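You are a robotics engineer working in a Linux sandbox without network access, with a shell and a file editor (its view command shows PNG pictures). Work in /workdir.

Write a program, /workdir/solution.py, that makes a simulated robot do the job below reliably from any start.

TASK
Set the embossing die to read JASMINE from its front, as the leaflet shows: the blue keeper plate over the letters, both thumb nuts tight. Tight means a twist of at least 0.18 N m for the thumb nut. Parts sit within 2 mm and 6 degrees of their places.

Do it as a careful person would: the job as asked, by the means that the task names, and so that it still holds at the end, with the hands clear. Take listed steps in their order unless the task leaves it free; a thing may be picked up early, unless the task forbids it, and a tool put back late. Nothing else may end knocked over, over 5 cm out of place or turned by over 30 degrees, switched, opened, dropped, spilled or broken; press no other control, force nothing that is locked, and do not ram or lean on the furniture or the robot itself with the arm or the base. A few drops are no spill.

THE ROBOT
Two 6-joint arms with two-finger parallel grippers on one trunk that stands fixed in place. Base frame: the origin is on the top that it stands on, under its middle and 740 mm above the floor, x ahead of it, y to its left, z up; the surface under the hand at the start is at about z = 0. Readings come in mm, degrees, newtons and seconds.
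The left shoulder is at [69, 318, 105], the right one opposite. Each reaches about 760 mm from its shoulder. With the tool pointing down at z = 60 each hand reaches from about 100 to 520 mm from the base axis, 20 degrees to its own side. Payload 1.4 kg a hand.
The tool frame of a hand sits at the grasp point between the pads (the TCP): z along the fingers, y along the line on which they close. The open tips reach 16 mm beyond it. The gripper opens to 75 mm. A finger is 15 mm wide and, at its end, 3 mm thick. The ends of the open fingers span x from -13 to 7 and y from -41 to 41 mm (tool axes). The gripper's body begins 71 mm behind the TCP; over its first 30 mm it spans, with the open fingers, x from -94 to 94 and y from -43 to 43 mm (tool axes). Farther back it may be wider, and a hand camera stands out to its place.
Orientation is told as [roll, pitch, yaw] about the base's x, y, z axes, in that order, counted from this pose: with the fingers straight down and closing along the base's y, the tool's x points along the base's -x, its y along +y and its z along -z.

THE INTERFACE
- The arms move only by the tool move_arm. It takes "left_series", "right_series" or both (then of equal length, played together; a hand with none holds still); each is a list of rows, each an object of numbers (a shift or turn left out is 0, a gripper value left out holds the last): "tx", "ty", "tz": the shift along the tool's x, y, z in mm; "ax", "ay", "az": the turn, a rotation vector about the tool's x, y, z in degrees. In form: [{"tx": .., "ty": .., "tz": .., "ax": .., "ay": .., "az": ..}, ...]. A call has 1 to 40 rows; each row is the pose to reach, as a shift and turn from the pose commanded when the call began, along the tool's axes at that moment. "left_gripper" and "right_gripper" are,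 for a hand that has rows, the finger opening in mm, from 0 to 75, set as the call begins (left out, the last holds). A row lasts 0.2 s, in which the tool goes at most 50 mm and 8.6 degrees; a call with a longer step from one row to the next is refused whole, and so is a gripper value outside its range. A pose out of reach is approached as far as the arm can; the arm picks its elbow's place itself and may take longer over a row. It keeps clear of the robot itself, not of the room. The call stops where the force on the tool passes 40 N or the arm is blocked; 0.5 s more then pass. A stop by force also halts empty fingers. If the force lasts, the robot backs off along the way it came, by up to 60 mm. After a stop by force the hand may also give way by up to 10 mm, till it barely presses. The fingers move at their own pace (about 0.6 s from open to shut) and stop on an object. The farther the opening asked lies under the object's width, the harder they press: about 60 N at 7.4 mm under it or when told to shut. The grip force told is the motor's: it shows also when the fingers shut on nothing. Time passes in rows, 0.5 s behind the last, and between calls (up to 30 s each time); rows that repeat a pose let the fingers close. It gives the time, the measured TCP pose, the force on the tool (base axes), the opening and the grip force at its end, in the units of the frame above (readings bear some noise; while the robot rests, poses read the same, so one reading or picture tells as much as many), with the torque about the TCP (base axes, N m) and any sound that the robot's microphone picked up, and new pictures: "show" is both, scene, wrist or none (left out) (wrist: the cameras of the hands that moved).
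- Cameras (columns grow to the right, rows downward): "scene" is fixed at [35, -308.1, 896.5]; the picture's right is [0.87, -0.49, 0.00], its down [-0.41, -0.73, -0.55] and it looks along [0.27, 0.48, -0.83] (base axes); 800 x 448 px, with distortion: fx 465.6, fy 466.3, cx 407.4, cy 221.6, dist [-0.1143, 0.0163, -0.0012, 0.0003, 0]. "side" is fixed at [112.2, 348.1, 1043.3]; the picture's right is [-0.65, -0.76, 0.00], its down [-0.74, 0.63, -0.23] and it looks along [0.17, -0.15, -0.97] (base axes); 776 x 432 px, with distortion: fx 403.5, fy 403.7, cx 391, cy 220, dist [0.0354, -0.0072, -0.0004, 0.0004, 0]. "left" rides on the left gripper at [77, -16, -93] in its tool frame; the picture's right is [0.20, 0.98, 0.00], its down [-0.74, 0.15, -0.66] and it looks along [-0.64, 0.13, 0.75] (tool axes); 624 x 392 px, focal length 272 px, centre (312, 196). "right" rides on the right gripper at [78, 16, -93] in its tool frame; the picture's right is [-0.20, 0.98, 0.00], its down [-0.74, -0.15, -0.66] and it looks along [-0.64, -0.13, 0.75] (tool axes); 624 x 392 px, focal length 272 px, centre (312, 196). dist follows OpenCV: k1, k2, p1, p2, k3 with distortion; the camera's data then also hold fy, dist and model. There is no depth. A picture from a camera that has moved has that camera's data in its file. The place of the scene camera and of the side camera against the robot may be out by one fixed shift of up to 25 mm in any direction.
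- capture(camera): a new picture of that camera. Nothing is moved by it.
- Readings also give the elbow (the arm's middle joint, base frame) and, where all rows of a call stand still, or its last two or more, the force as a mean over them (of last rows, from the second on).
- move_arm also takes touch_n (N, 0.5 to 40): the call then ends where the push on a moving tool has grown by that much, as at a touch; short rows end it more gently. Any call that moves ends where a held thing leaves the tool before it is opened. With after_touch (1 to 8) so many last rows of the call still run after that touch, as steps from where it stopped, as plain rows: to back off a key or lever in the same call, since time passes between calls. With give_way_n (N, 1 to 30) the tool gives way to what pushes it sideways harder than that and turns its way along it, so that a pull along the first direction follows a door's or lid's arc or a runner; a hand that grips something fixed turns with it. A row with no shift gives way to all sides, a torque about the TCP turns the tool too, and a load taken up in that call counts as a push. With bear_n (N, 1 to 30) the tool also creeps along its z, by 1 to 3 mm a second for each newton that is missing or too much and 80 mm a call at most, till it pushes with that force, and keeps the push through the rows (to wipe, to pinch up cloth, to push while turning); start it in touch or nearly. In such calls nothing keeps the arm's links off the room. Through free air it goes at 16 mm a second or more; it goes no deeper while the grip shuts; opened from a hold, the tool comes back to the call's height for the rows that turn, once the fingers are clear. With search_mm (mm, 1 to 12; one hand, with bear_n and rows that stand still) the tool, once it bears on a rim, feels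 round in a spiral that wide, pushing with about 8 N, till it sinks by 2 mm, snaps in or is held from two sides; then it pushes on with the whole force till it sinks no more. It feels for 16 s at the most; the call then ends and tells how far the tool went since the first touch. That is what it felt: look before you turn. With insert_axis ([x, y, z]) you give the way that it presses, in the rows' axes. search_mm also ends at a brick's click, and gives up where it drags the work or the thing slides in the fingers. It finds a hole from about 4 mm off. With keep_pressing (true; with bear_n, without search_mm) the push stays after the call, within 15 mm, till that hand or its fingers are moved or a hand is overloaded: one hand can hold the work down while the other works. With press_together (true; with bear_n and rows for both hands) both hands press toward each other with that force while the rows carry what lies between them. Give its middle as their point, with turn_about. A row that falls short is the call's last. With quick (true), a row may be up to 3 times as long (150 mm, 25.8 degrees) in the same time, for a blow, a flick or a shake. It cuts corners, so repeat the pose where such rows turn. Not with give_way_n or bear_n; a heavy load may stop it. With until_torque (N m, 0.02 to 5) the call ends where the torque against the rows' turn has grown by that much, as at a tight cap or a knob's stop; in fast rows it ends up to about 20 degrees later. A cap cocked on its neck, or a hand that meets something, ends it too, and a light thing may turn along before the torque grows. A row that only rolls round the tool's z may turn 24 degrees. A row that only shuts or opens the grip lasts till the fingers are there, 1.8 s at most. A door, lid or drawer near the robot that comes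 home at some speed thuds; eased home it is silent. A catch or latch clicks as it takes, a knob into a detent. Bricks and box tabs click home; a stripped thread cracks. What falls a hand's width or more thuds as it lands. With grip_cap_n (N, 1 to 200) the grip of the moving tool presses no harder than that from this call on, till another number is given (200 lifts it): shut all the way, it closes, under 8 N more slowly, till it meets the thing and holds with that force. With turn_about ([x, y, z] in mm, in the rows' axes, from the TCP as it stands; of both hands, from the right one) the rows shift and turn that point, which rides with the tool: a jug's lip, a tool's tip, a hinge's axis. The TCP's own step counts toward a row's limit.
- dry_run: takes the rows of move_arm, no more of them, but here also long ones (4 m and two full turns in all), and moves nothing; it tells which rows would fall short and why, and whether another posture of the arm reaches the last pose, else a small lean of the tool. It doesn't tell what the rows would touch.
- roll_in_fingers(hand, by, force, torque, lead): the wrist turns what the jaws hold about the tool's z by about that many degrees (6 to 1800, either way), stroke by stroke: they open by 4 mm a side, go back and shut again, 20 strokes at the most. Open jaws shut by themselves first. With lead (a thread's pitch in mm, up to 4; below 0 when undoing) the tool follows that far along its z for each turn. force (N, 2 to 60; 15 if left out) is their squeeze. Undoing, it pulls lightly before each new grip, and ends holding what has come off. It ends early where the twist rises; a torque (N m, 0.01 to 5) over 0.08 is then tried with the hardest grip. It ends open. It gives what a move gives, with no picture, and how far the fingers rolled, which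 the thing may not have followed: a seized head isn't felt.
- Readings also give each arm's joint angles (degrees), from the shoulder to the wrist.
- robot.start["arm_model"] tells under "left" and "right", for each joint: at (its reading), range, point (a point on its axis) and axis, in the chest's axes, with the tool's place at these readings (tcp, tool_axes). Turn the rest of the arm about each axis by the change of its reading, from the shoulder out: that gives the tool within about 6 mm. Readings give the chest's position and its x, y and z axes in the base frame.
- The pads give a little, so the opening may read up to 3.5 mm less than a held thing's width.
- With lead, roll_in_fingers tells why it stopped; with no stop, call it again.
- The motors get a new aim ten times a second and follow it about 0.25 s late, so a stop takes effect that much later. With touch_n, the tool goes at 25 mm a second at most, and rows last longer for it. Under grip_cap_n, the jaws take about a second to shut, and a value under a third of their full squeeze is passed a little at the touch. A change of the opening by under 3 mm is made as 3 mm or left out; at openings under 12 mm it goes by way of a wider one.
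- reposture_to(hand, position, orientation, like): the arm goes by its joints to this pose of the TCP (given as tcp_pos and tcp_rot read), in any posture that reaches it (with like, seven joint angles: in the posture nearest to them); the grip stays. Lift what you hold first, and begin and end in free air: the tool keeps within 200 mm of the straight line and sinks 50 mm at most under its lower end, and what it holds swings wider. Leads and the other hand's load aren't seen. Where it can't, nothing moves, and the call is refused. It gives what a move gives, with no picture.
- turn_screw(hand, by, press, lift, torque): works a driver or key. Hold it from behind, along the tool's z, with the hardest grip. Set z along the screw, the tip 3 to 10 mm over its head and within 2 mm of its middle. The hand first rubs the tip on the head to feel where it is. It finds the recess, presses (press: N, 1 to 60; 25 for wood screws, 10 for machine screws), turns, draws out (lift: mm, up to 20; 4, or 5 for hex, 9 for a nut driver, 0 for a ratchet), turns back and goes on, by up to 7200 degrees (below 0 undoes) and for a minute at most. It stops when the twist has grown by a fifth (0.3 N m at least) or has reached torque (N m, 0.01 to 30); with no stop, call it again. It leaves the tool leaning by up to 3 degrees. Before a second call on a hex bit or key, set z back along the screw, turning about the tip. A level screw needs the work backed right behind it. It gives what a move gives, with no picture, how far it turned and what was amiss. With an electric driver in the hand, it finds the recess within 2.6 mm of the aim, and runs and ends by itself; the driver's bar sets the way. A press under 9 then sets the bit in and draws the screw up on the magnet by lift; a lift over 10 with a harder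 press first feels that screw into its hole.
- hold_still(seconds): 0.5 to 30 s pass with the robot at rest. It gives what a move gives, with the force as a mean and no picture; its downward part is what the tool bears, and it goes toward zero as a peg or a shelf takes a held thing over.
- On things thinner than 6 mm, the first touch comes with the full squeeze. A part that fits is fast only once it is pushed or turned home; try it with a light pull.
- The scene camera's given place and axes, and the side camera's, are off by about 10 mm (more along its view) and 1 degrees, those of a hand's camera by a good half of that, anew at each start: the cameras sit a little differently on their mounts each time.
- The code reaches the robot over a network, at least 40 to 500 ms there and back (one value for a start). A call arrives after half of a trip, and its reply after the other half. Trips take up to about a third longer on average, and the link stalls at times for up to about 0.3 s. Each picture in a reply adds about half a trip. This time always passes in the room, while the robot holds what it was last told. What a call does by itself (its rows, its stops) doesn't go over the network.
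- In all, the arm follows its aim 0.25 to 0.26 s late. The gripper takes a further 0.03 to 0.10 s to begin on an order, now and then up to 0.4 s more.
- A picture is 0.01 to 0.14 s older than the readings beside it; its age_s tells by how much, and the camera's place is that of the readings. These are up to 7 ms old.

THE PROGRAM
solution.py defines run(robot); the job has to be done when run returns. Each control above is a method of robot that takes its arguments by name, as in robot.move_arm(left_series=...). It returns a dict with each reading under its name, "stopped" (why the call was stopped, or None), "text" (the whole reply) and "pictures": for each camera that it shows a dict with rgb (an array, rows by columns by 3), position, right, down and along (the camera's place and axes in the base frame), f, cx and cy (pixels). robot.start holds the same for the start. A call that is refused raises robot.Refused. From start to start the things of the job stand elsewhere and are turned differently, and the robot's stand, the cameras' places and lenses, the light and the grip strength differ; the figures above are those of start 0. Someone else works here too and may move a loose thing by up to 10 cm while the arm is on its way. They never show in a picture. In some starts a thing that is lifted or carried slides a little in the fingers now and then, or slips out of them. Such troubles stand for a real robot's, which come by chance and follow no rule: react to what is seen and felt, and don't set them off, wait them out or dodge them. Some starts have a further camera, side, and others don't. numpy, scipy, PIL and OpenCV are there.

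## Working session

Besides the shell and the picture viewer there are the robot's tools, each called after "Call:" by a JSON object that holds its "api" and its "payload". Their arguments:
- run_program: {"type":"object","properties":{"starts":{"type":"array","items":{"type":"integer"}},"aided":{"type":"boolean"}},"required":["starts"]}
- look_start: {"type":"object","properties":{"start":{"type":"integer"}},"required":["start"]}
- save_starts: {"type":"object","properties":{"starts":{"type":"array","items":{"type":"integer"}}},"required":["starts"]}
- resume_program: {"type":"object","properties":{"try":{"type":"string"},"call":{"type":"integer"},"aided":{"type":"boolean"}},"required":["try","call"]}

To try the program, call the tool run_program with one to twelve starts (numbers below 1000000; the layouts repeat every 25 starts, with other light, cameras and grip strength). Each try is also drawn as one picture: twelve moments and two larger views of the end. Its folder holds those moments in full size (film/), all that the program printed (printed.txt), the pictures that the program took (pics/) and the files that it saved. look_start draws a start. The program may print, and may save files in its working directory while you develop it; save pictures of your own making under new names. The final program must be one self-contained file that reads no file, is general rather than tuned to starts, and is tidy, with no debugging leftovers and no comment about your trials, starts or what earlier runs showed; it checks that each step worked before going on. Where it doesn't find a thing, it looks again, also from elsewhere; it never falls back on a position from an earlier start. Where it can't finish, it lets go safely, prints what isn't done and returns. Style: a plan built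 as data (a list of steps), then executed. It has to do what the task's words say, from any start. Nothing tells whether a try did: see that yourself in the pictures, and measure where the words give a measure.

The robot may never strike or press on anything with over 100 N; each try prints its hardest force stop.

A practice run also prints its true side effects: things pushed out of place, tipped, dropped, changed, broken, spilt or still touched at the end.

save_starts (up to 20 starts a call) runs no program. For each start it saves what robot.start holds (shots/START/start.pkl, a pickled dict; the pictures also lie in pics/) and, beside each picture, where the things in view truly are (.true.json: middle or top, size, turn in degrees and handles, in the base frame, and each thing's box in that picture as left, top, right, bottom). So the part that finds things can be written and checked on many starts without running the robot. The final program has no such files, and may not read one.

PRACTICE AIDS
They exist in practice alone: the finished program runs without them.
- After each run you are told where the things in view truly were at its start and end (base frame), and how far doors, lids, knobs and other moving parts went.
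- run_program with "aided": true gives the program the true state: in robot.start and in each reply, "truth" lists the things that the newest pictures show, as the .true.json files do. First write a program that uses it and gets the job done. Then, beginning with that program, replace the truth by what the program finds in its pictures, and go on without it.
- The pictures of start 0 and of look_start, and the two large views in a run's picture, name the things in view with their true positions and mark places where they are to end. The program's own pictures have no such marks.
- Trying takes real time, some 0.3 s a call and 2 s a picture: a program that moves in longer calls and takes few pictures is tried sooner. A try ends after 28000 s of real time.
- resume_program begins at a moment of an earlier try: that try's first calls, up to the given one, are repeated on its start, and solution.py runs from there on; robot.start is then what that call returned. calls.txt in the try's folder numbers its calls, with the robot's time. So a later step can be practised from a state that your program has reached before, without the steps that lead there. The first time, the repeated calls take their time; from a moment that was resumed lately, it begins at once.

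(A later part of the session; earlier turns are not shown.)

```bash
cd /workdir/src; cat 34_shapes.py 35_patterns.py 36_fingers.py 40_room.py
```

```text
# ---------------------------------------------------------------- the shapes of the parts and of the fingers

# The die: origin in the middle of its top, x from the first pocket to the last, its front at -y.
DIE_TOP, DIE_HALF, BEVEL = 24.0, (126.0, 31.9), 0.6
LUG = (149.7, 15.4, -18.4)  # the end, the half width and the top of the lugs by which it is bolted down
POCKETS, POCKET_DEPTH = [20.0 * k for k in range(-3, 4)], 10.0
MOUTH, THROAT = (8.92, 12.9, 0.0), (8.32, 12.4, -1.15)  # half sizes and heights of a pocket's chamfer
STUDS, STUD_RADIUS, STUD_HEIGHT = (-106.0, 106.0), 3.85, 26.0


def die_boxes():
    (length, width), (a, b, _) = DIE_HALF, MOUTH
    walls = [-length] + [x + s * a for x in POCKETS for s in (-1, 1)] + [length]
    return ([(-length, length, -width, width, -DIE_TOP, -POCKET_DEPTH)]
            + [(-length, length, y0, y1, -POCKET_DEPTH - 1, 0) for y0, y1 in ((-width, -b), (b, width))]
            + [(x0, x1, -b - 1, b + 1, -POCKET_DEPTH - 1, 0) for x0, x1 in zip(walls[::2], walls[1::2])])


def pocket_edges(eye):
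    """The rim of each pocket and, on the walls that face the eye, the foot of the chamfer and of the wall."""
    (a, b, _), (c, d, z) = MOUTH, THROAT
    rims = np.vstack([rectangle(x - a, x + a, -b, b, 0, 1) for x in POCKETS])
    walls = np.vstack([rectangle(x - c, x + c, -d, d, level, way, weight=weight)
                       for x in POCKETS for level, way, weight in ((z, 1, 1), (-POCKET_DEPTH, -1, 0.5))])
    slant = ((walls[:, :3] - eye) * walls[:, 6:9]).sum(1) * np.where(walls[:, 2] == z, 1, -1)
    return np.vstack([rims, walls[slant > np.where(walls[:, 2] == z, 0.5, 0.05) * eye[2]]])


def die_shape(eye, view):
    eye = eye + BEVEL * UP
    (length, width), parts = DIE_HALF, [pocket_edges(eye)]
    for k, side in enumerate([(0, -1, 0), (1, 0, 0), (0, 1, 0), (-1, 0, 0)]):
        corners = [(-length, -width), (length, -width), (length, width), (-length, width)]
        (x0, y0), (x1, y1) = corners[k], corners[(k + 1) % 4]
        facing = np.dot(side, eye - (x0, y0, 0)) > 0
        parts.append(edge((x0, y0, 0), (x1, y1, 0), side, ANY if facing else GREEN, 3.0))
        if facing and side[0] == 0:
            parts.append(edge((x0, y0, 2 * BEVEL - DIE_TOP), (x1, y1, 2 * BEVEL - DIE_TOP), side, ANY, 4.0, 0.5))
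    (end, half, z), sides = LUG, [(0, -1, 0), (1, 0, 0), (0, 1, 0)]
    corners = [(length, -half, z), (end, -half, z), (end, half, z), (length, half, z)]
    for turn in (np.eye(3), rot(180 * UP)):
        parts += [edge(turn @ a, turn @ b, -turn @ side, step=2.0) for a, b, side in zip(corners, corners[1:], sides)]
    samples = np.vstack(parts)
    posts = [(x - 5, x + 5, -5, 5, 0, STUD_HEIGHT + 1) for x in STUDS]
    samples = placed(samples[~behind_boxes(samples[:, :3], eye, die_boxes() + posts)], pose(-BEVEL * UP))
    return np.vstack([samples] + [flanks(x, STUD_RADIUS, 4, STUD_HEIGHT - 1, eye, 1, ANY) for x in STUDS])


# A letter block: origin in the middle of its sole, x to the letter's right, y to its top.
BLOCK_BOXES = [(-8, 8, -12, 12, 0, 8.3), (-8, 8, -9, 9, 7, 26)]
BLOCK_SECTION = [(-12, 0), (12, 0), (12, 8.3), (9, 8.3), (9, 26), (-9, 26), (-9, 8.3), (-12, 8.3)]
LETTER_TOP, STROKE = 28.85, 1.3
STROKES = {
    "J": [[(-0.8, 6.2), (4.3, 6.2), (4.3, -2.5), (3, -5.2), (0, -6.2), (-3, -5.2), (-4.5, -2.5)]],
    "A": [[(-5.2, -6.2), (0, 6.2), (5.2, -6.2)], [(-3.4, -2), (3.4, -2)]],
    "S": [[(4.3, 4), (2.5, 5.8), (0, 6.2), (-3, 5.5), (-4.4, 3.3), (-3, 1), (3, -1), (4.4, -3.3), (3, -5.5),
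           (0, -6.2), (-2.5, -5.8), (-4.3, -4)]],
    "M": [[(-5.2, -6.2), (-5.2, 6.2), (0, -2), (5.2, 6.2), (5.2, -6.2)]],
    "I": [[(-2.6, 6.2), (2.6, 6.2)], [(0, 6.2), (0, -6.2)], [(-2.6, -6.2), (2.6, -6.2)]],
    "N": [[(-4.6, -6.2), (-4.6, 6.2), (4.6, -6.2), (4.6, 6.2)]],
    "E": [[(4.3, 6.2), (-4.5, 6.2), (-4.5, -6.2), (4.3, -6.2)], [(-4.5, 0), (3, 0)]],
    "T": [[(-5, 6.2), (5, 6.2)], [(0, 6.2), (0, -6.2)]],
    "O": [[(5.2 * np.cos(a), 6.2 * np.sin(a)) for a in np.linspace(0, 2 * np.pi, 13)]],
    "L": [[(-4, 6.2), (-4, -6.2), (4.3, -6.2)]],
}


def stroke_ends(letter):
    return np.array([(a, b) for line in STROKES[letter] for a, b in zip(line, line[1:])], float)


def stroke_distance(letter, points):
    ends = stroke_ends(letter)
    way, to = ends[:, 1] - ends[:, 0], points[:, None, :2] - ends[:, 0]
    along = np.clip((to * way).sum(-1) / (way * way).sum(-1), 0, 1)
    return np.linalg.norm(to - along[..., None] * way, axis=-1).min(1)


def letter_edges(letter, eye):
    """The outline of a raised letter, on the sides that face away from the eye."""
    parts = []
    for a, b in stroke_ends(letter):
        across = np.r_[(b - a)[::-1] * (1, -1), 0] / norm(b - a)
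        for side in (across, -across):
            weight = 0.7 if side @ eye < 0.25 * eye[2] else 0.15
            parts.append(edge((*a, LETTER_TOP) + STROKE * side, (*b, LETTER_TOP) + STROKE * side, -side,
                              step=1.8, weight=weight))
    samples = np.vstack(parts)
    return samples[stroke_distance(letter, samples) > STROKE - 0.1]


def block_shape(letter=None, outline=LIGHT):
    corners = list(zip(BLOCK_SECTION, BLOCK_SECTION[1:] + BLOCK_SECTION[:1]))
    normals = [np.array([0, z1 - z0, y0 - y1]) / np.hypot(z1 - z0, y1 - y0) for (y0, z0), (y1, z1) in corners]

    def shape(eye, view):
        parts = []
        for k, ((y0, z0), (y1, z1)) in enumerate(corners):
            seen, seen_before = (normals[n] @ (eye - (0, y0, z0)) > 0 for n in (k, k - 1))
            if seen and seen_before:
                parts.append(edge((-8, y0, z0), (8, y0, z0), normals[k] - normals[k - 1], ANY, 2, 0.4))
            elif seen != seen_before and k not in (3, 6):
                parts.append(edge((-8, y0, z0), (8, y0, z0), normals[k - 1 if seen else k], outline, 2))
            for x in (-8, 8):
                end_seen = x * eye[0] > 64
                if seen != end_seen:
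                    parts.append(edge((x, y0, z0), (x, y1, z1), normals[k] if end_seen else (x / 8, 0, 0), outline, 2))
                elif seen:
                    parts.append(edge((x, y0, z0), (x, y1, z1), normals[k] - (x / 8, 0, 0), ANY, 2, 0.3))
        samples = np.vstack(parts)
        samples = samples[~behind_boxes(samples[:, :3], eye, BLOCK_BOXES + [(-4.5, 4.5, -6, 6, 26.5, LETTER_TOP)])]
        return np.vstack([samples, letter_edges(letter, eye)]) if letter and eye[2] > 40 else samples
    return shape


# The keeper plate and the thumb nut: origin in the middle of the underside.
PLATE_HALF, PLATE_TOP, WINDOW_HALF, PLATE_HOLE = (123.6, 23.4), 7.9, (69.6, 10.3), 4.3
PLATE_BOXES = [(-123.6, 123.6, -23.4, -10.3, 0, 7.9), (-123.6, 123.6, 10.3, 23.4, 0, 7.9),
               (-123.6, -69.6, -11, 11, 0, 7.9), (69.6, 123.6, -11, 11, 0, 7.9)]
NUT_RADIUS, NUT_HUB, NUT_TOP, NUT_HOLE = 14.2, 6.3, 18.0, 4.0


def plate_shape(eye, view):
    parts = []
    for (a, b), outward in ((PLATE_HALF, 1), (WINDOW_HALF, -1)):
        corners = [(-a, -b), (a, -b), (a, b), (-a, b), (-a, -b)]
        for p, q, side in zip(corners, corners[1:], outward * np.array([(0, -1, 0), (1, 0, 0), (0, 1, 0), (-1, 0, 0)])):
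            facing = side @ (eye - (*p, 0)) > 0
            z = 0.3 if facing else PLATE_TOP
            parts.append(edge((*p, z), (*q, z), -side, BLUE, 3))
            if facing:
                parts.append(edge((*p, PLATE_TOP), (*q, PLATE_TOP), -side, ANY, 3, 0.3))
    samples = np.vstack(parts)
    samples = samples[~behind_boxes(samples[:, :3], eye, PLATE_BOXES)]
    return np.vstack([samples] + [circle(x, PLATE_HOLE, PLATE_TOP, 1, ANY, 16) for x in STUDS])


def nut_shape(eye, view):
    top, under = (circle(0, NUT_RADIUS, z, -1, BRASS, 36) for z in (NUT_TOP, NUT_HUB))
    near = ((eye - top[:, :3]) * top[:, 6:9]).sum(1) < 0
    top[near, 9:] = ANY, 0.4
    return np.vstack([top, under[near], circle(0, NUT_HOLE, NUT_TOP, 1, ANY, 16),
                      flanks(0, NUT_RADIUS, NUT_HUB, NUT_TOP, eye, -1, BRASS)])


# ---------------------------------------------------------------- how the things look from afar

def leaflet_line(z, x0, x1):
    """Points across the leaning leaflet at one height, on both sides of its middle."""
    xs = np.arange(x0, x1, 6.0)
    return grid(np.r_[-xs, xs], [(z - 133) * 0.49], z)


def letter_pattern(letter):
    points = patch(7, 8, LETTER_TOP, step=0.7)
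    distance = stroke_distance(letter, points)
    return [("ink", 1, points[distance < 1]), ("ink", -1, points[distance > 2])]


PATTERNS = {
    "die": [("grey", 0.6, patch(122, 29, -2)), ("grey", 0.1, patch(138, 10, -19, hole=(128, 99))),
            ("table", 0.35, patch(120, 56, -14, hole=(999, 40))), ("table", 0.15, patch(168, 40, -14, hole=(150, 99))),
            ("table", -0.5, patch(122, 29, -2)), ("grey", -0.2, patch(120, 50, -14, hole=(999, 38)))],
    "tray": [("grey", 0.45, patch(136, 64, 10)), ("table", -0.5, patch(136, 64, 10)),
             ("table", 0.55, patch(160, 87, 7, hole=(146, 73))), ("dark", 0.2, patch(105, 40, 20))],
    "plate": [("blue", 0.8, patch(122, 22, 8, hole=(74, 12))), ("blue", -0.3, patch(66, 4, 6)),
              ("blue", -0.6, patch(142, 44, 6, hole=(130, 31))), ("table", 0.2, patch(142, 48, -4, hole=(132, 36)))],
    "nut": [("brass", 0.7, ring(4, 12, 14)), ("brass", -0.7, ring(24, 32, 10)), ("table", 0.3, ring(24, 36, 10))],
    "block": [("dark", 0.8, patch(7, 8, 24, step=1.5)), ("ink", 1, patch(5, 6, LETTER_TOP, step=1.5)),
              ("dark", -0.6, ring(24, 30, 14)), ("ink", -1, ring(11, 16, LETTER_TOP))],
    "leaflet": [("paper", 0.2, leaflet_line(z, 0, 205)) for z in (8, 70, 135, 200, 259)]
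               + [("paper", -0.1, leaflet_line(z, 218, 250)) for z in (40, 135, 230)]
               + [("paper", -0.25, leaflet_line(282, 0, 205)), ("table", 0.25, leaflet_line(-14, 0, 205))],
    **{letter: letter_pattern(letter) for letter in STROKES},
}
LEVELS = {"die": (DIE_TOP,), "tray": (0,), "plate": (14, 0), "nut": (0,), "block": (2,), "leaflet": (0,)}


# A finger: tool axes, y counted outward from its pad.
FINGER_OUTER = np.array([(6.64, 2.81, 14.13), (6.87, 5.53, -2.5), (7.54, 6.8, -12.32), (8.39, 22.75, -52.81)])
FINGER_BACK = np.array([(1.06, 0, 16.45), (-4.84, 0, 16.2), (-17.47, 0, 2.12), (-38.35, 1.29, -21.89),
                        (-53.33, 2.24, -38.79)])
FINGER_FRONT = np.array([(7.13, 0, 14.15), (8.11, 0.08, -0.23), (0.79, 1.27, -29.58), (0.38, 2.69, -58.04)])
FINGER_TIP = np.array([5.91, 1.0, 16.23])


def finger_shape(eye, view):
    parts = []
    for side in (-1, 1):
        inner = FINGER_BACK if side * eye[1] < view.opening / 2 else FINGER_FRONT
        samples = np.vstack([edge(a, b, (0, way, 0), step=2.0) for line, way in ((FINGER_OUTER, 1), (inner, -1))
                             for a, b in zip(line, line[1:])] + [[*FINGER_TIP, 0, 1, 0, -0.6, 0, 0.8, LIGHT, 3]])
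        samples[:, 1] += view.opening / 2
        samples[:, [1, 4, 7]] *= side
        parts.append(samples)
    return np.vstack(parts)


def mask_fingers(view, mount, opening):
    """Strike the gripper's own pixels from a hand camera's view."""
    base = [(x, y, -66) for x in (9, -90) for y in (2, 24)]
    finger = np.vstack([FINGER_OUTER, FINGER_BACK, FINGER_FRONT, FINGER_TIP, base]) + (0, opening / 2, 0)
    body = [(x, y, z) for x in (-94, 14) for y in (-50, 50) for z in (-64, -95)]
    covered = np.zeros(view.clear.shape, np.uint8)
    for points in (finger, finger * (1, -1, 1), body):
        hull = cv2.convexHull(np.rint(view.pixels(apply(inverse(mount), points))).astype(np.int32))
        cv2.fillConvexPoly(covered, hull, 1)
    view.clear = 1 - cv2.dilate(covered, np.ones((7, 7), np.uint8)).astype(np.float32)
    view.clear[[0, 1, -2, -1]] = view.clear[:, [0, 1, -2, -1]] = 0


def find_mount(views, told):
    """The hand camera's true place on the tool, from the outline of the fingers."""
    across, along = np.arange(-22, 23, 1.5), np.arange(-30, 31, 3)
    shifts = np.stack(np.meshgrid(across, across, along), -1).reshape(-1, 3)
    score = 0
    for view in views[:2]:
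        samples = placed(finger_shape(told[:3, 3], view)[::2], inverse(told))
        light = np.log(view.soft[..., :3].mean(2) + 10)
        outside, inside = (view.sample(light, view.pixels(samples[:, :3] + s * samples[:, 6:9] + shifts[:, None]))
                           for s in (1.5, -1.5))
        score = score + np.clip(outside - inside, -0.5, 0.5).sum(1)
    for view in views:
        view.camera = told
    lever = np.eye(6)
    lever[:3, 3:] = np.radians(np.cross(np.eye(3), told[:3, 3]).T)
    prior = lever.T @ np.diag(1 / np.array([10, 10, 10, 0.6, 0.6, 0.6]) ** 2) @ lever
    result = fit(views, finger_shape, pose(told[:3, :3] @ shifts[np.argmax(score)]), prior, (7, 6, 5, 4, 3, 2, 2))
    return inverse(result.pose) @ told, result.share


# ---------------------------------------------------------------- the things on the bench, and room to move

SOLIDS = {
    "die": [(-126, 126, -32, 32, -DIE_TOP, 0), (-150, 150, -16, 16, -DIE_TOP, -12)]
           + [(x - 4, x + 4, -4, 4, 0, STUD_HEIGHT) for x in STUDS],
    "tray": [(-140, 140, -68, 68, 0, 4)] + [(-140, 140, y - 3, y + 3, 0, 14) for y in (-65, 65)]
            + [(x - 3, x + 3, -68, 68, 0, 14) for x in (-137, 137)],
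    "block": [(-8, 8, -12, 12, 0, 8.3), (-8, 8, -9, 9, 7, 29)],
    "rest": [(-91, 91, -7, 7, 0, 14)] + [(x - 6, x + 6, -36, 36, 0, 14) for x in (-85, 85)],
    "plate": PLATE_BOXES,
    "nut": [(-13.5, 13.5, -13.5, 13.5, 0, NUT_TOP)],
    "leaflet": [(-210, 210, 0.49 * z - 64, 127 - 0.2 * z, z, z + 19) for z in range(0, 266, 19)],
    "pole": [(-42, 42, -42, 42, 0, 75), (-22, 22, -22, 22, 0, 900)],
}
# Balls (x, y, z, radius) that cover a finger, y counted outward from its pad, and the rest of the hand.
FINGER_BALLS = np.array([(x, y, z, r) for xs, y, z, r in (
    ((4.5, -3), 1.5, 14.3, 2), ((4, -4, -11), 2.3, 6, 3), ((3, -8, -19), 3, -4, 4), ((2, -13, -27), 4, -15, 5.5),
    ((0, -19, -37), 7, -28, 8), ((-3, -26, -48), 10, -43, 11), ((-5, -30, -56, -80), 11, -60, 14)) for x in xs])
HAND_BALLS = np.array([(x, y, -82, 13) for x in (-77, -53, -29, -5) for y in (-35, 35)]
                      + [(x, y, -98, 27) for x in (-66, -20) for y in (-16, 16)]
                      + [(-44, 0, -130, 42), (-44, 0, -170, 45), (25, 0, -108, 20), (52, 0, -106, 20)]
                      + [(84, y, -95, 11.5) for y in (-20, 0, 20)] + [(72, y, -108, 19) for y in (-15, 15)], float)
LINK_BALLS = [(1, (0, 0, z), 52) for z in (0, 66, 132, 198)] + [(2, (0, 0, 0), 58)] \
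    + [(2, (x, 0, 60), 50) for x in (45, 95, 145, 195, 245)] + [(3, (60, 0, 0), 52)]


class Thing:
    """Something on the bench. Its margin tells how far off its pose may be."""

    def __init__(self, kind, where, margin=0.0, letter=None):
        self.kind, self.pose, self.margin, self.letter = kind, where, margin, letter
        self.seat = None  # its place on the die, once it is there

    def __str__(self):
        return f"letter {self.letter or 'block'}" if self.kind == "block" else self.kind

    def balls(self):
        """Balls that cover the thing while it is carried."""
        if self.kind == "plate":
            return np.array([(x, y, 4, 6) for x in np.linspace(-119, 119, 13) for y in (-19, 19)])
        return np.array([(0, 0, 9, 13.0), (0, 0, 19 if self.kind == "block" else 9, 12)])

    def distance(self, points):
        boxes = np.array(SOLIDS[self.kind], float).reshape(-1, 3, 2)
        outside = np.abs(apply(inverse(self.pose), points)[..., None, :] - boxes.mean(2)) - np.ptp(boxes, axis=2) / 2
        distances = np.linalg.norm(np.maximum(outside, 0), axis=-1) + np.minimum(outside.max(-1), 0)
        return distances.min(-1) - self.margin

    def shape(self, held=False):
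        if self.kind == "block":
            return block_shape(self.letter, ANY if held else LIGHT)
        return {"die": die_shape, "plate": plate_shape, "nut": nut_shape}[self.kind]

    def hides(self, points, eye):
        local = inverse(self.pose)
        return behind_boxes(apply(local, points), apply(local, eye), SOLIDS[self.kind], 0.5)


def apart(thing, other):
    return norm(thing.pose[:2, 3] - other.pose[:2, 3])


def arm_balls(links, tools, opening, extra=()):
    """Centres and radii of balls that cover an arm; extra balls ride with its tool."""
    finger = FINGER_BALLS + (0, opening / 2, 0, 0)
    hand = np.vstack([finger, finger * (1, -1, 1, 1), HAND_BALLS, *extra])
    centres = [apply(tools, hand[:, :3])] + [apply(links[k], at)[:, None] for k, at, _ in LINK_BALLS]
    return np.concatenate(centres, 1), np.r_[hand[:, 3], [radius for _, _, radius in LINK_BALLS]]


def clearance(centres, radii, things, others=None, wary=0.0, enough=60.0):
    """For each set of balls: how far it keeps from the bench top, the things and other balls; wary swells the things."""
    free = np.minimum(centres[..., 2] - radii, enough)
    for thing in things:
        extent = norm(np.abs(np.reshape(SOLIDS[thing.kind], (-1, 3, 2))).max((0, 2))) + thing.margin + enough
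        near = np.linalg.norm(centres - thing.pose[:3, 3], axis=-1) - radii < extent
        if near.any():
            free[near] = np.minimum(free[near], thing.distance(centres[near]) - radii[np.nonzero(near)[1]] - wary)
    for centre, radius in zip(*others) if others else ():
        free = np.minimum(free, np.linalg.norm(centres - centre, axis=-1) - radii - radius)
    return free.min(1)


def between(a, b, step):
    return np.linspace(a, b, int(np.abs(b - a).max() / step) + 2)


def shortest_way(nodes, passable):
    """The cheapest chain of passable joint-space legs from the first node to the last, or None."""
    costs = np.linalg.norm((nodes[:, None] - nodes) * (1, 1, 0.8, 0.5, 0.4, 0.25), axis=-1) + 4
    checked = set()
    for _ in range(400):
        total, before = dijkstra(costs, indices=0, return_predecessors=True)
        if not np.isfinite(total[-1]):
            return None
        chain = [len(nodes) - 1]
        while chain[0]:
            chain.insert(0, before[chain[0]])
        for leg in zip(chain, chain[1:]):
            if leg not in checked and not passable(nodes[leg[0]], nodes[leg[1]]):
                costs[leg] = np.inf
                break
            checked.add(leg)
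        else:
            return nodes[chain]
    return None
```

```bash
cd /workdir/src; cat 50_hand.py 60_grasp.py
```

```text
# ---------------------------------------------------------------- one arm and its hand

# What is wrong with an arm's readings: six joint offsets, six sags, six plays,
# an offset of the tool, and a shift of the base.
ERROR_MEAN = np.r_[np.zeros(12), -0.2, np.zeros(14)]
ERROR_SPREAD = np.array([1.5, 1.5, 2, 3.5, 3, 2.5, 0.01, 0.6, 0.6, 0.8, 0.8, 0.4,
                         0.15, 0.1, 0.1, 0.1, 0.15, 0.15, 1.2, 1.2, 1.5, 0.5, 0.5, 0.5, 5, 5, 0.5])
LAG = np.array([0.2, 0.7, 0.5, 0.45, 0.3, 0.4])  # how far friction keeps the joints behind their command
TREMOR = np.array([0.3, 0.7, -0.7, 0.55, 0.4, 0.5])  # a shake of the joints that just overcomes it
STIFFNESS = np.array([80, 80, 80, 10, 10, 10]) * np.radians(1000)  # N mm a degree
WEIGHTS = {"block": 0.4, "nut": 0.7, "plate": 1.85}


class Trouble(Exception):
    """A step did not go as it should."""


class Unreachable(Trouble):
    """An arm cannot get to a pose, and has not set out."""


def levers(side, joints, point=(0, 0, 0)):
    """The torque on each joint from a unit weight at a point of the tool."""
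    links = link_poses(side, joints)
    return np.stack([(apply(link, axis) - link[..., :3, 3]) * np.cross(UP, apply(links[-1], point) - link[..., :3, 3])
                     for link, axis in zip(links, joint_layout(side)[1])], -2).sum(-1)


def joint_errors(side, joints, errors, push=0.0):
    return errors[..., :6] + errors[..., 6:12] * levers(side, joints) / 300 + errors[..., 12:18] * push


def true_tool(side, joints, errors, push=0.0):
    tool = link_poses(side, joints + joint_errors(side, joints, errors, push))[-1] @ nudge(errors[..., 18:24])
    return shifted(tool, errors[..., 24:])


def camera_of(picture):
    return pose(picture["position"], Rotation.from_matrix(
        np.array([picture[k] for k in ("right", "down", "along")]).T).as_matrix())


class Hand:
    """Moves an arm in true poses, and keeps track of its readings, its command and what it holds."""

    def __init__(self, robot, side, things):
        self.robot, self.side, self.things = robot, side, things
        self.other, self.load, self.hold = None, None, None
        self.parked, self.doubt = False, 4.0  # doubt: by how many degrees the tool may be misread
        self.errors, self.command, self.anchored = ERROR_MEAN, None, False
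        self.note(robot.start)
        self.command = self.reading
        self.mount = self.told_mount = inverse(self.reading) @ camera_of(robot.start["pictures"][side])
        self.goal, self.open_view = self.tool, View(robot.start["pictures"][side])
        mask_fingers(self.open_view, self.mount, 75)

    def note(self, reply):
        def told(name):
            return reply[f"{self.side}_{name}"]
        self.reply, self.width, self.force = reply, told("gripper_width"), np.array(told("wrist_force"))
        self.torque = np.array(told("wrist_torque"))
        axes = Rotation.from_euler("xyz", told("tcp_rot"), degrees=True).as_matrix() @ TOOL_DOWN
        self.reading = pose(told("tcp_pos"), axes)
        self.joints = solve_joints(self.side, self.reading)
        if not np.isfinite(self.joints).all():
            self.joints = np.delete(np.array(told("joint angles"), float), 2)
        self.push = np.zeros(6) if self.command is None else np.nan_to_num(
            np.tanh((solve_joints(self.side, self.command) - self.joints) / 0.3))

    @property
    def tool(self):
        return true_tool(self.side, self.joints, self.errors, self.push)

    @property
    def base(self):
        return joint_layout(self.side)[0][0]

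    def aim(self, tool):
        """The joint readings at which the tool truly has this pose."""
        joints = solve_joints(self.side, shifted(tool, -self.errors[24:]) @ inverse(nudge(self.errors[18:24])))
        return joints - joint_errors(self.side, joints - self.errors[:6], self.errors)

    # -------- what is possible

    def balls(self, joints, opening=None, loaded=True):
        load = self.load if loaded else None
        extra = [np.c_[apply(self.hold, load.balls()[:, :3]), load.balls()[:, 3]]] if load else []
        joints = np.atleast_2d(joints)
        return arm_balls(link_poses(self.side, joints + self.errors[:6]), true_tool(self.side, joints, self.errors),
                         self.width if opening is None else opening, extra)

    def room(self, joints, opening=None, ignore=(), alone=False, wary=0.0):
        """How far the arm keeps from everything, in each of these postures; alone leaves out the other arm and the load."""
        centres, radii = self.other.balls(self.other.joints)
        others = None if alone else (centres[0][radii > 18], radii[radii > 18] + 25)
        things = [thing for thing in self.things if thing not in (self.load, self.other.load, *ignore)]
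        return clearance(*self.balls(joints, opening, not alone), things, others, wary)

    def sees(self, tools, points):
        """For each pose of the tool: the share of the points that its camera has in view past the open fingers."""
        pixels = self.open_view.pixels(apply(inverse(tools @ self.mount), points))
        return View.sample(self.open_view.clear, pixels).mean(1)

    def leeway(self, joints):
        """How many degrees each posture keeps from the ends of the joints' ranges and from a straight elbow."""
        limits = JOINT_LIMITS + np.array([0, 0, 17, 0, 8, 0])[:, None] * (1, 0) - np.eye(6)[4][:, None] * (0, 8)
        return np.nan_to_num(np.minimum(joints - limits[:, 0], limits[:, 1] - joints).min(-1), nan=-99)

    def eased(self, tool, slack=0.0):
        """The pose or, to bring it within reach, one that leans a little or lies up to slack mm nearer."""
        outward = rot((0, 0, np.degrees(np.arctan2(*(tool[:2, 3] - self.base[:2])[::-1]))))[:, 0]
        back, lean, _ = grid(np.linspace(0, slack, 7), (0, 3, -3, 6, -6, 10, -10), 0).T
        tools = moved(tool, np.c_[np.outer(-back, outward), np.outer(lean, np.cross(outward, UP))])
        return tools[np.argmin(back / 5 + np.abs(lean) + 20 * np.maximum(2 - self.leeway(self.aim(tools)), 0))]

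    def way_to(self, goal):
        """Postures that lead from the present one to the goal without coming close to anything."""
        ends = np.array([self.joints, goal])
        tools, rooms = true_tool(self.side, ends, self.errors), self.room(ends)

        def passable(a, b, wanted=22):
            postures = between(a, b, 1.2)
            away = np.linalg.norm(link_poses(self.side, postures)[-1][:, None, :3, 3]
                                  - link_poses(self.side, ends)[-1][:, :3, 3], axis=-1)
            return (self.room(postures) >= np.minimum((rooms - 1.5 + wanted * away / 180).min(1), wanted)).all()

        if passable(*ends):
            return ends
        nodes = []
        for tool, joints in zip(tools, ends):
            inward = (self.base - tool[:3, 3]) * (1, 1, 0)
            steps = [up * UP + back * inward / norm(inward) for up in (30, 70, 140, 230) for back in (0, 60, 140)]
            steps += [shift + 30 * UP for shift in grid((-70, 0, 70), (-70, 0, 70), 0)]
            nodes += list(self.aim(shifted(tool, steps)))
            nodes += [(joints[0], *bend, 90, joints[5])
                      for bend in ((-25, 135, 60), (-10, 90, 70), (15, 55, 70), (-15, 65, 65), (-30, 70, 45))]
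        nodes = np.vstack([nodes, np.random.default_rng(0).uniform(
            (ends[:, 0].min() - 25, -35, 45, 0, 70, -90), (ends[:, 0].max() + 25, 45, 145, 85, 110, 90), (60, 6))])
        nodes = nodes[self.leeway(nodes) > 2]
        nodes = np.vstack([ends[0], nodes[self.room(nodes) > min(0, rooms.min())], goal])
        for wanted in (22, 7):
            way = shortest_way(nodes, functools.partial(passable, wanted=wanted))
            if way is not None:
                return way
        raise Unreachable(f"the {self.side} arm finds no free way")

    # -------- moving

    def play(self, poses, opening=None, may_stop=False, **options):
        """Run rows through these poses, which are given as the arm reads them."""
        self.anchor()
        if opening is not None:
            options[f"{self.side}_gripper"] = float(opening)
        ends = np.concatenate([self.command[None], poses])
        parts = (np.linalg.norm(gap(ends[:-1], ends[1:]).reshape(-1, 2, 3), axis=2) / (48, 8.3)).max(1) // 1 + 1
        poses = [moved(a, gap(a, b) * (k + 1) / n) for a, b, n in zip(ends, ends[1:], parts) for k in range(int(n))]
        for first in range(0, len(poses), 40):
            part = np.array(poses[first:first + 40])
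            steps = inverse(self.command) @ part
            rows = [dict(zip(("tx", "ty", "tz", "ax", "ay", "az"), row))
                    for row in np.c_[steps[:, :3, 3], rot_vector(steps)].tolist()]
            reply = self.robot.move_arm(**{f"{self.side}_series": rows}, **options)
            self.command = part[-1]
            self.note(reply)
            if reply["stopped"] or "out of reach" in reply["text"]:
                self.anchored = False
            if reply["stopped"]:
                if not may_stop:
                    raise Trouble(f"the {self.side} arm was stopped: {reply['stopped']}")
                return reply["stopped"]
        return None

    def anchor(self):
        """After a call that fell short: command the pose that is read, so that the command is known again."""
        if not self.anchored:
            angles = Rotation.from_matrix(self.reading[:3, :3] @ TOOL_DOWN).as_euler("xyz", degrees=True)
            self.command = self.reading
            with contextlib.suppress(self.robot.Refused):
                self.note(self.robot.reposture_to(hand=self.side, position=self.reading[:3, 3].tolist(),
                                                  orientation=angles.tolist(), like=self.reply[f"{self.side}_joint angles"]))
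                self.anchored = True

    def drive(self, postures, press=0.0, **options):
        """One row for each posture, commanded so that the soft joints bear the load and press down with press."""
        if self.load:
            postures = postures - WEIGHTS[self.load.kind] * levers(self.side, postures, self.hold[:3, 3]) / STIFFNESS
        postures = postures + press * levers(self.side, postures, TIP) / STIFFNESS
        return self.play(link_poses(self.side, postures)[-1], **options)

    def follow(self, postures, step=30.0, **options):
        """Move through postures, with rows of at most step mm that start and end gently and lead the friction."""
        postures = np.vstack([between(a, b, 0.5)[:-1] for a, b in zip(postures, postures[1:])] + [postures[-1]])
        poses = link_poses(self.side, postures)[-1]
        gaps = gap(poses[:-1], poses[1:])
        length = np.r_[0, np.cumsum(np.maximum.reduce([
            np.linalg.norm(gaps[:, :3], axis=1) / step, np.linalg.norm(gaps[:, 3:], axis=1) / 7,
            np.abs(np.diff(postures, axis=0)).max(1) / 8]))]
        count = int(length[-1]) + 2
        marks = np.clip((np.arange(count + 1) - 0.5) / (count - 1), 0, 1) * length[-1]
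        rows = np.stack([np.interp(marks, length, postures[:, k]) for k in range(6)], 1)
        leads = itertools.accumulate(np.diff(rows, axis=0), lambda lead, change: np.clip(lead + 4 * change, -LAG, LAG),
                                     initial=np.zeros(6))
        return self.drive(rows[1:] + np.array(list(leads))[1:], **options)

    def travel(self, tool, parking=False, **options):
        """Move the tool to a pose by a free way, with the other arm parked."""
        goal = self.aim(tool)
        if self.leeway(goal) < 0:
            raise Unreachable(f"the {self.side} arm cannot reach that far")
        if not parking:
            self.other.park()
        self.goal, self.parked = tool, False
        self.follow(self.way_to(goal), 25.0 if self.load else 40.0, **options)
        if not self.anchored or np.abs(self.joints - goal).max() > 2.5:
            self.anchored = False
            self.follow(np.array([self.joints, goal]), 10.0)

    def park(self):
        """Draw the arm back to its own side."""
        if not self.parked:
            postures = np.array([(-swing, -18, 108, 65, 90, 0) for swing in (50, 70, 90, 110)], float)
            best = postures[np.argmax(self.room(postures, 75, alone=True))]
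            self.travel(true_tool(self.side, best, self.errors), parking=True)
            self.parked = True

    def line(self, start, end, count):
        postures = self.aim(moved(start, np.linspace(0, 1, count + 1)[:, None] * gap(start, end)))
        if self.leeway(postures[1:]).min() < -1.5:
            raise Unreachable(f"the {self.side} arm cannot reach that far")
        return np.where(np.isfinite(postures), postures, self.joints)

    def glide(self, tool, step=10.0, **options):
        """Move the tool in a straight line."""
        postures = self.line(self.tool, tool, int(norm(gap(self.tool, tool)) / 8) + 1)
        self.goal = tool
        return self.follow(postures, step, **options)

    def rise(self, height, step=8.0, **options):
        self.glide(self.eased(shifted(self.tool, height * UP)), step, **options)

    def settle(self, tool, within=1.0, height=1.5, tries=4):
        """Bring the tool to a pose close by: a dying tremor shakes off the joints' friction."""
        tremor = np.r_[np.linspace(2.4, 0.7, 11) * (-1) ** np.arange(11), 0][:, None] * TREMOR
        aim = tool
        for attempt in range(tries):
            miss = gap(self.tool, tool)
            if norm(miss[:2]) < within and abs(miss[2]) < height and norm(miss[3:]) < within:
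                break
            aim = moved(aim, 0.8 * miss) if attempt else aim
            self.drive(self.line(self.tool, aim, 1)[-1] + tremor)
        self.goal = tool

    def grip(self, opening, **options):
        self.anchor()
        self.play([self.command] * 2, opening, **options)

    def look(self):
        self.anchor()
        self.play([self.command], show="wrist")
        view = View(self.reply["pictures"][self.side], self.tool @ self.mount)
        view.opening = self.width
        mask_fingers(view, self.mount, self.width)
        return view

    def look_from(self, tool):
        self.travel(tool, opening=75)
        if self.mount is self.told_mount:
            self.learn_mount()
        return self.look()

    def learn_mount(self):
        """Find the camera's place on the tool, from the fingers nearly shut and open."""
        views = []
        for opening in (16, 75):
            self.grip(opening)
            views.insert(0, self.look())
            views[0].clear[:] = 1
        mount, share = find_mount(views, self.told_mount)
        self.mount = mount if share > 0.4 else self.told_mount.copy()


class Calibration:
    """Learns the arms' errors from sightings of things that lie level at a known height, and of the fixed die."""

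    def __init__(self, hands):
        self.hands, self.sightings, self.die = hands, [], None

    def add(self, hand, found, height, is_die=False):
        if sum(s[0] is hand and s[3] == is_die and norm(s[1] - hand.joints) < 6 for s in self.sightings) >= 2:
            return
        lever = np.eye(6)
        lever[:3, 3:] = np.radians(np.cross(np.eye(3), found.pose[:3, 3] - hand.tool[:3, 3]).T)
        spread = 6 * np.linalg.inv(found.information + np.eye(6) / 400) \
            + lever @ np.diag(np.array([0.5, 0.5, 0.6, 0.2, 0.2, 0.2]) ** 2) @ lever.T
        if not is_die:
            spread += np.diag([1e6, 1e6, 0, 0, 0, 1e6])
        elif self.die is None:
            self.die = np.r_[found.pose[:2, 3], yaw_of(found.pose)]
        self.sightings.append((hand, hand.joints, hand.push, is_die, inverse(hand.tool) @ found.pose,
                               flat(*found.pose[:2, 3], height, yaw_of(found.pose)),
                               np.linalg.inv(np.linalg.cholesky(spread))))
        self.solve()

    def turn_die(self):
        """The die turns out to stand the other way round."""
        half_turn = flat(0, 0, 0, 180)
        self.die[2] += 180
        self.sightings = [(*s[:4], s[4] @ half_turn, s[5] @ half_turn, s[6]) for s in self.sightings]

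    def misses(self, errors, dies):
        result = []
        for k, hand in enumerate(self.hands):
            own = [s[1:] for s in self.sightings if s[0] is hand]
            if own:
                joints, push, is_die, seen, level, weight = map(np.array, zip(*own))
                seen = true_tool(hand.side, joints, errors[:, k, None], push) @ seen
                result.append((weight @ gap(np.where(is_die[:, None, None], dies, level), seen)[..., None])[..., 0])
        return np.concatenate(result, 1)

    def solve(self):
        state = np.r_[self.hands[0].errors, self.hands[1].errors, np.zeros(3) if self.die is None else self.die]
        mean, prior = np.r_[ERROR_MEAN, ERROR_MEAN, state[-3:]], np.r_[ERROR_SPREAD, ERROR_SPREAD, [1e3] * 3] ** -2.0
        for turn in range(4):
            states = state + np.vstack([0 * state, 0.01 * np.eye(len(state))])
            misses = self.misses(states[:, :-3].reshape(len(states), 2, -1),
                                 flat(states[:, -3], states[:, -2], DIE_TOP, states[:, -1])[:, None])
            trust = np.repeat(1 / (1 + (misses[0] ** 2).sum(1) / (12 if turn else 400)), 6)
            slopes = (misses[1:] - misses[0]).reshape(len(state), -1) * 100
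            state = state + np.linalg.solve((slopes * trust) @ slopes.T + np.diag(prior),
                                            prior * (mean - state) - slopes @ (trust * misses[0].ravel()))
        self.hands[0].errors, self.hands[1].errors = state[:-3].reshape(2, -1)
        self.die = None if self.die is None else state[-3:]


# ---------------------------------------------------------------- ways to hold the parts

TIP = np.array([0.5, 0.0, 16.3])
WIDTHS = {"block": 18.0, "plate": 48.0, "nut": 28.4}
RIM_TILT, RIM_OPENING = 66.0, 22.0


def facing(yaw, tilt):
    """Tool axes with the fingers pointing down, and by tilt toward the direction yaw."""
    return rot((0, 0, yaw)) @ rot((0, -tilt, 0)) @ TOOL_DOWN


def pinch(yaw, tilt, ahead, height, at=(0, 0, 0)):
    """The tool's pose with its tip so far ahead of a point and so high above it."""
    axes = facing(yaw, tilt)
    return pose(at + rot((0, 0, yaw)) @ (ahead, 0, height) - axes @ TIP, axes)


def nut_pinch(yaw, tilt):
    return pinch(yaw, tilt, 0.13 * tilt - 2, 6.5 + 0.03 * tilt)


def grasps(kind):
    """The tool's poses in the part's own frame, and what each costs."""
    if kind == "block":
        found = [(pinch(yaw, tilt, 0.22 * tilt - 3.4, 14.5 + 0.03 * tilt), abs(tilt - 8) / 25)
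                 for yaw in (0, 180) for tilt in (-10, 0, 8, 16, 24, 30, 35, 38, 40, 42, 44, 48, 52)]
    elif kind == "nut":
        found = [(nut_pinch(yaw, tilt), tilt / 25) for yaw in range(0, 360, 15) for tilt in (0, 10, 20, 28, 34, 40, 45)]
    else:
        found = [(pinch(yaw, tilt, 0.08 * tilt - 1, 2 + 0.08 * tilt), tilt / 25)
                 for yaw in (0, 180) for tilt in (0, 8, 16, 24, 30, 35, 40, 44)]
    return np.array([grasp for grasp, _ in found]), np.array([cost for _, cost in found])


def fetching_grasps(kind):
    """Grasps that serve only to bring a part nearer: across a block, or with one finger under a rim
    and the other on top, where the hand lies nearly flat and reaches farthest."""
    if kind == "block":
        tools = [pinch(yaw, tilt, 0.22 * tilt - 3.4, 14.5 + 0.03 * tilt) for yaw in (90, 270) for tilt in range(0, 51, 10)]
        return np.array(tools), np.tile(np.arange(6) * 0.4, 2)
    if kind == "nut":
        found = [(yaw, rot((0, 0, yaw)) @ (-9.5, 0, 3.5), 3) for yaw in range(0, 360, 5)]
    else:
        found = [(end + turn, rot((0, 0, end)) @ (-108, -0.3 * turn, -9), 3 + abs(turn) / 30)
                 for end in (0, 180) for turn in range(-50, 51, 10)]
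    tools = [pinch(yaw, RIM_TILT, 0, 0, lower_tip - RIM_OPENING / 2 * facing(yaw, RIM_TILT)[:, 0])
             @ pose(axes=rot((0, 0, roll))) for yaw, lower_tip, _ in found for roll in (-90, 90)]
    return np.array(tools), np.repeat([cost for _, _, cost in found], 2)


def tilt_of(tools):
    return np.degrees(np.arccos(np.clip(-tools[..., 2, 2], -1, 1)))


def by_rim(tools):
    return np.abs(tools[..., 2, 1]) > 0.6


def above(tools, height):
    """The poses from which these grasps are reached; a rim is reached from behind."""
    return shifted(tools, height * UP - 32 * by_rim(tools)[..., None] * tools[..., :3, 2] * (1, 1, 0))


def awkwardness(hand, tools, opening=None, ignore=(), lift=35.0, wary=0.0):
    """How awkward it is to work at each of these tool poses and above it; infinite where it cannot be done.
    Without an opening, only the joints count."""
    joints = hand.aim(np.stack([tools, above(tools, lift)]).reshape(2, -1, 4, 4))
    leeway = hand.leeway(joints).min(0)
    room = np.where(leeway > 2, 9.0, -1.0)
    if opening is not None and (leeway > 2).any():
        room[leeway > 2] = hand.room(joints[0, leeway > 2], opening, ignore=ignore, alone=True, wary=wary) + 1
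    cost = np.where(room >= 0, 5 / np.maximum(leeway, 2) + 1 / (np.maximum(room, 0) + 0.7), np.inf)
    return cost.reshape(tools.shape[:-2])


def between_pads(hold, kind):
    """The part's pose in the tool's frame once the pads have centred it and squared it up."""
    axis = np.argmax(np.abs(hold[1, :3]))
    normal, pivot = hold[:3, axis] * np.sign(hold[1, axis]), apply(inverse(hold), TIP)
    pivot[axis] = {"block": 15.0, "plate": 4.0, "nut": 12.0}[kind] * (axis == 2)
    if kind == "nut" and axis < 2:
        normal, pivot = (0, 1, 0) - hold[1, 2] * hold[:3, 2], np.array([0, 0, 12.0])
    axes = rot(np.degrees(np.cross(normal, (0, 1, 0)))) @ hold[:3, :3]
    return pose(apply(hold, pivot) * (1, 0, 1) - axes @ pivot, axes)


def vantages(hand, point, distances, steepness=0.3):
    """Tool poses from which the hand's camera has the point in view, best first, with their costs."""
    spots = [apply(hand.mount, distance * np.array(ray))
             for distance in distances for ray in ((0, -0.24, 0.97), (0, 0, 1))]
    axes = np.array([facing(yaw, tilt) for yaw in range(0, 360, 15) for tilt in (-15, 0, 12, 24, 36, 46)])
    tools = np.concatenate([pose(point - axes @ spot, axes) for spot in spots])
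    joints, eyes = hand.aim(tools), (tools @ hand.mount)[:, :3, 3]
    leeway, away = hand.leeway(joints), np.linalg.norm(eyes - point, axis=1)
    steep = (eyes[:, 2] - point[2]) / away
    keep = (leeway > 5) & (steep > steepness) & (tools[:, 2, 3] > 65)
    if keep.any():
        keep[keep] = hand.room(joints[keep], 75, alone=True) > 10 + 7 * hand.doubt
    for thing in hand.things:
        if thing.kind in ("leaflet", "pole") and keep.any():
            keep[keep] = ~thing.hides(eyes[keep], point)
    costs = (4 / leeway + 2.5 * (1 - steep) + away / 150 + np.abs(joints - hand.joints).max(1) / 200)[keep]
    return tools[keep][np.argsort(costs)], np.sort(costs)
```

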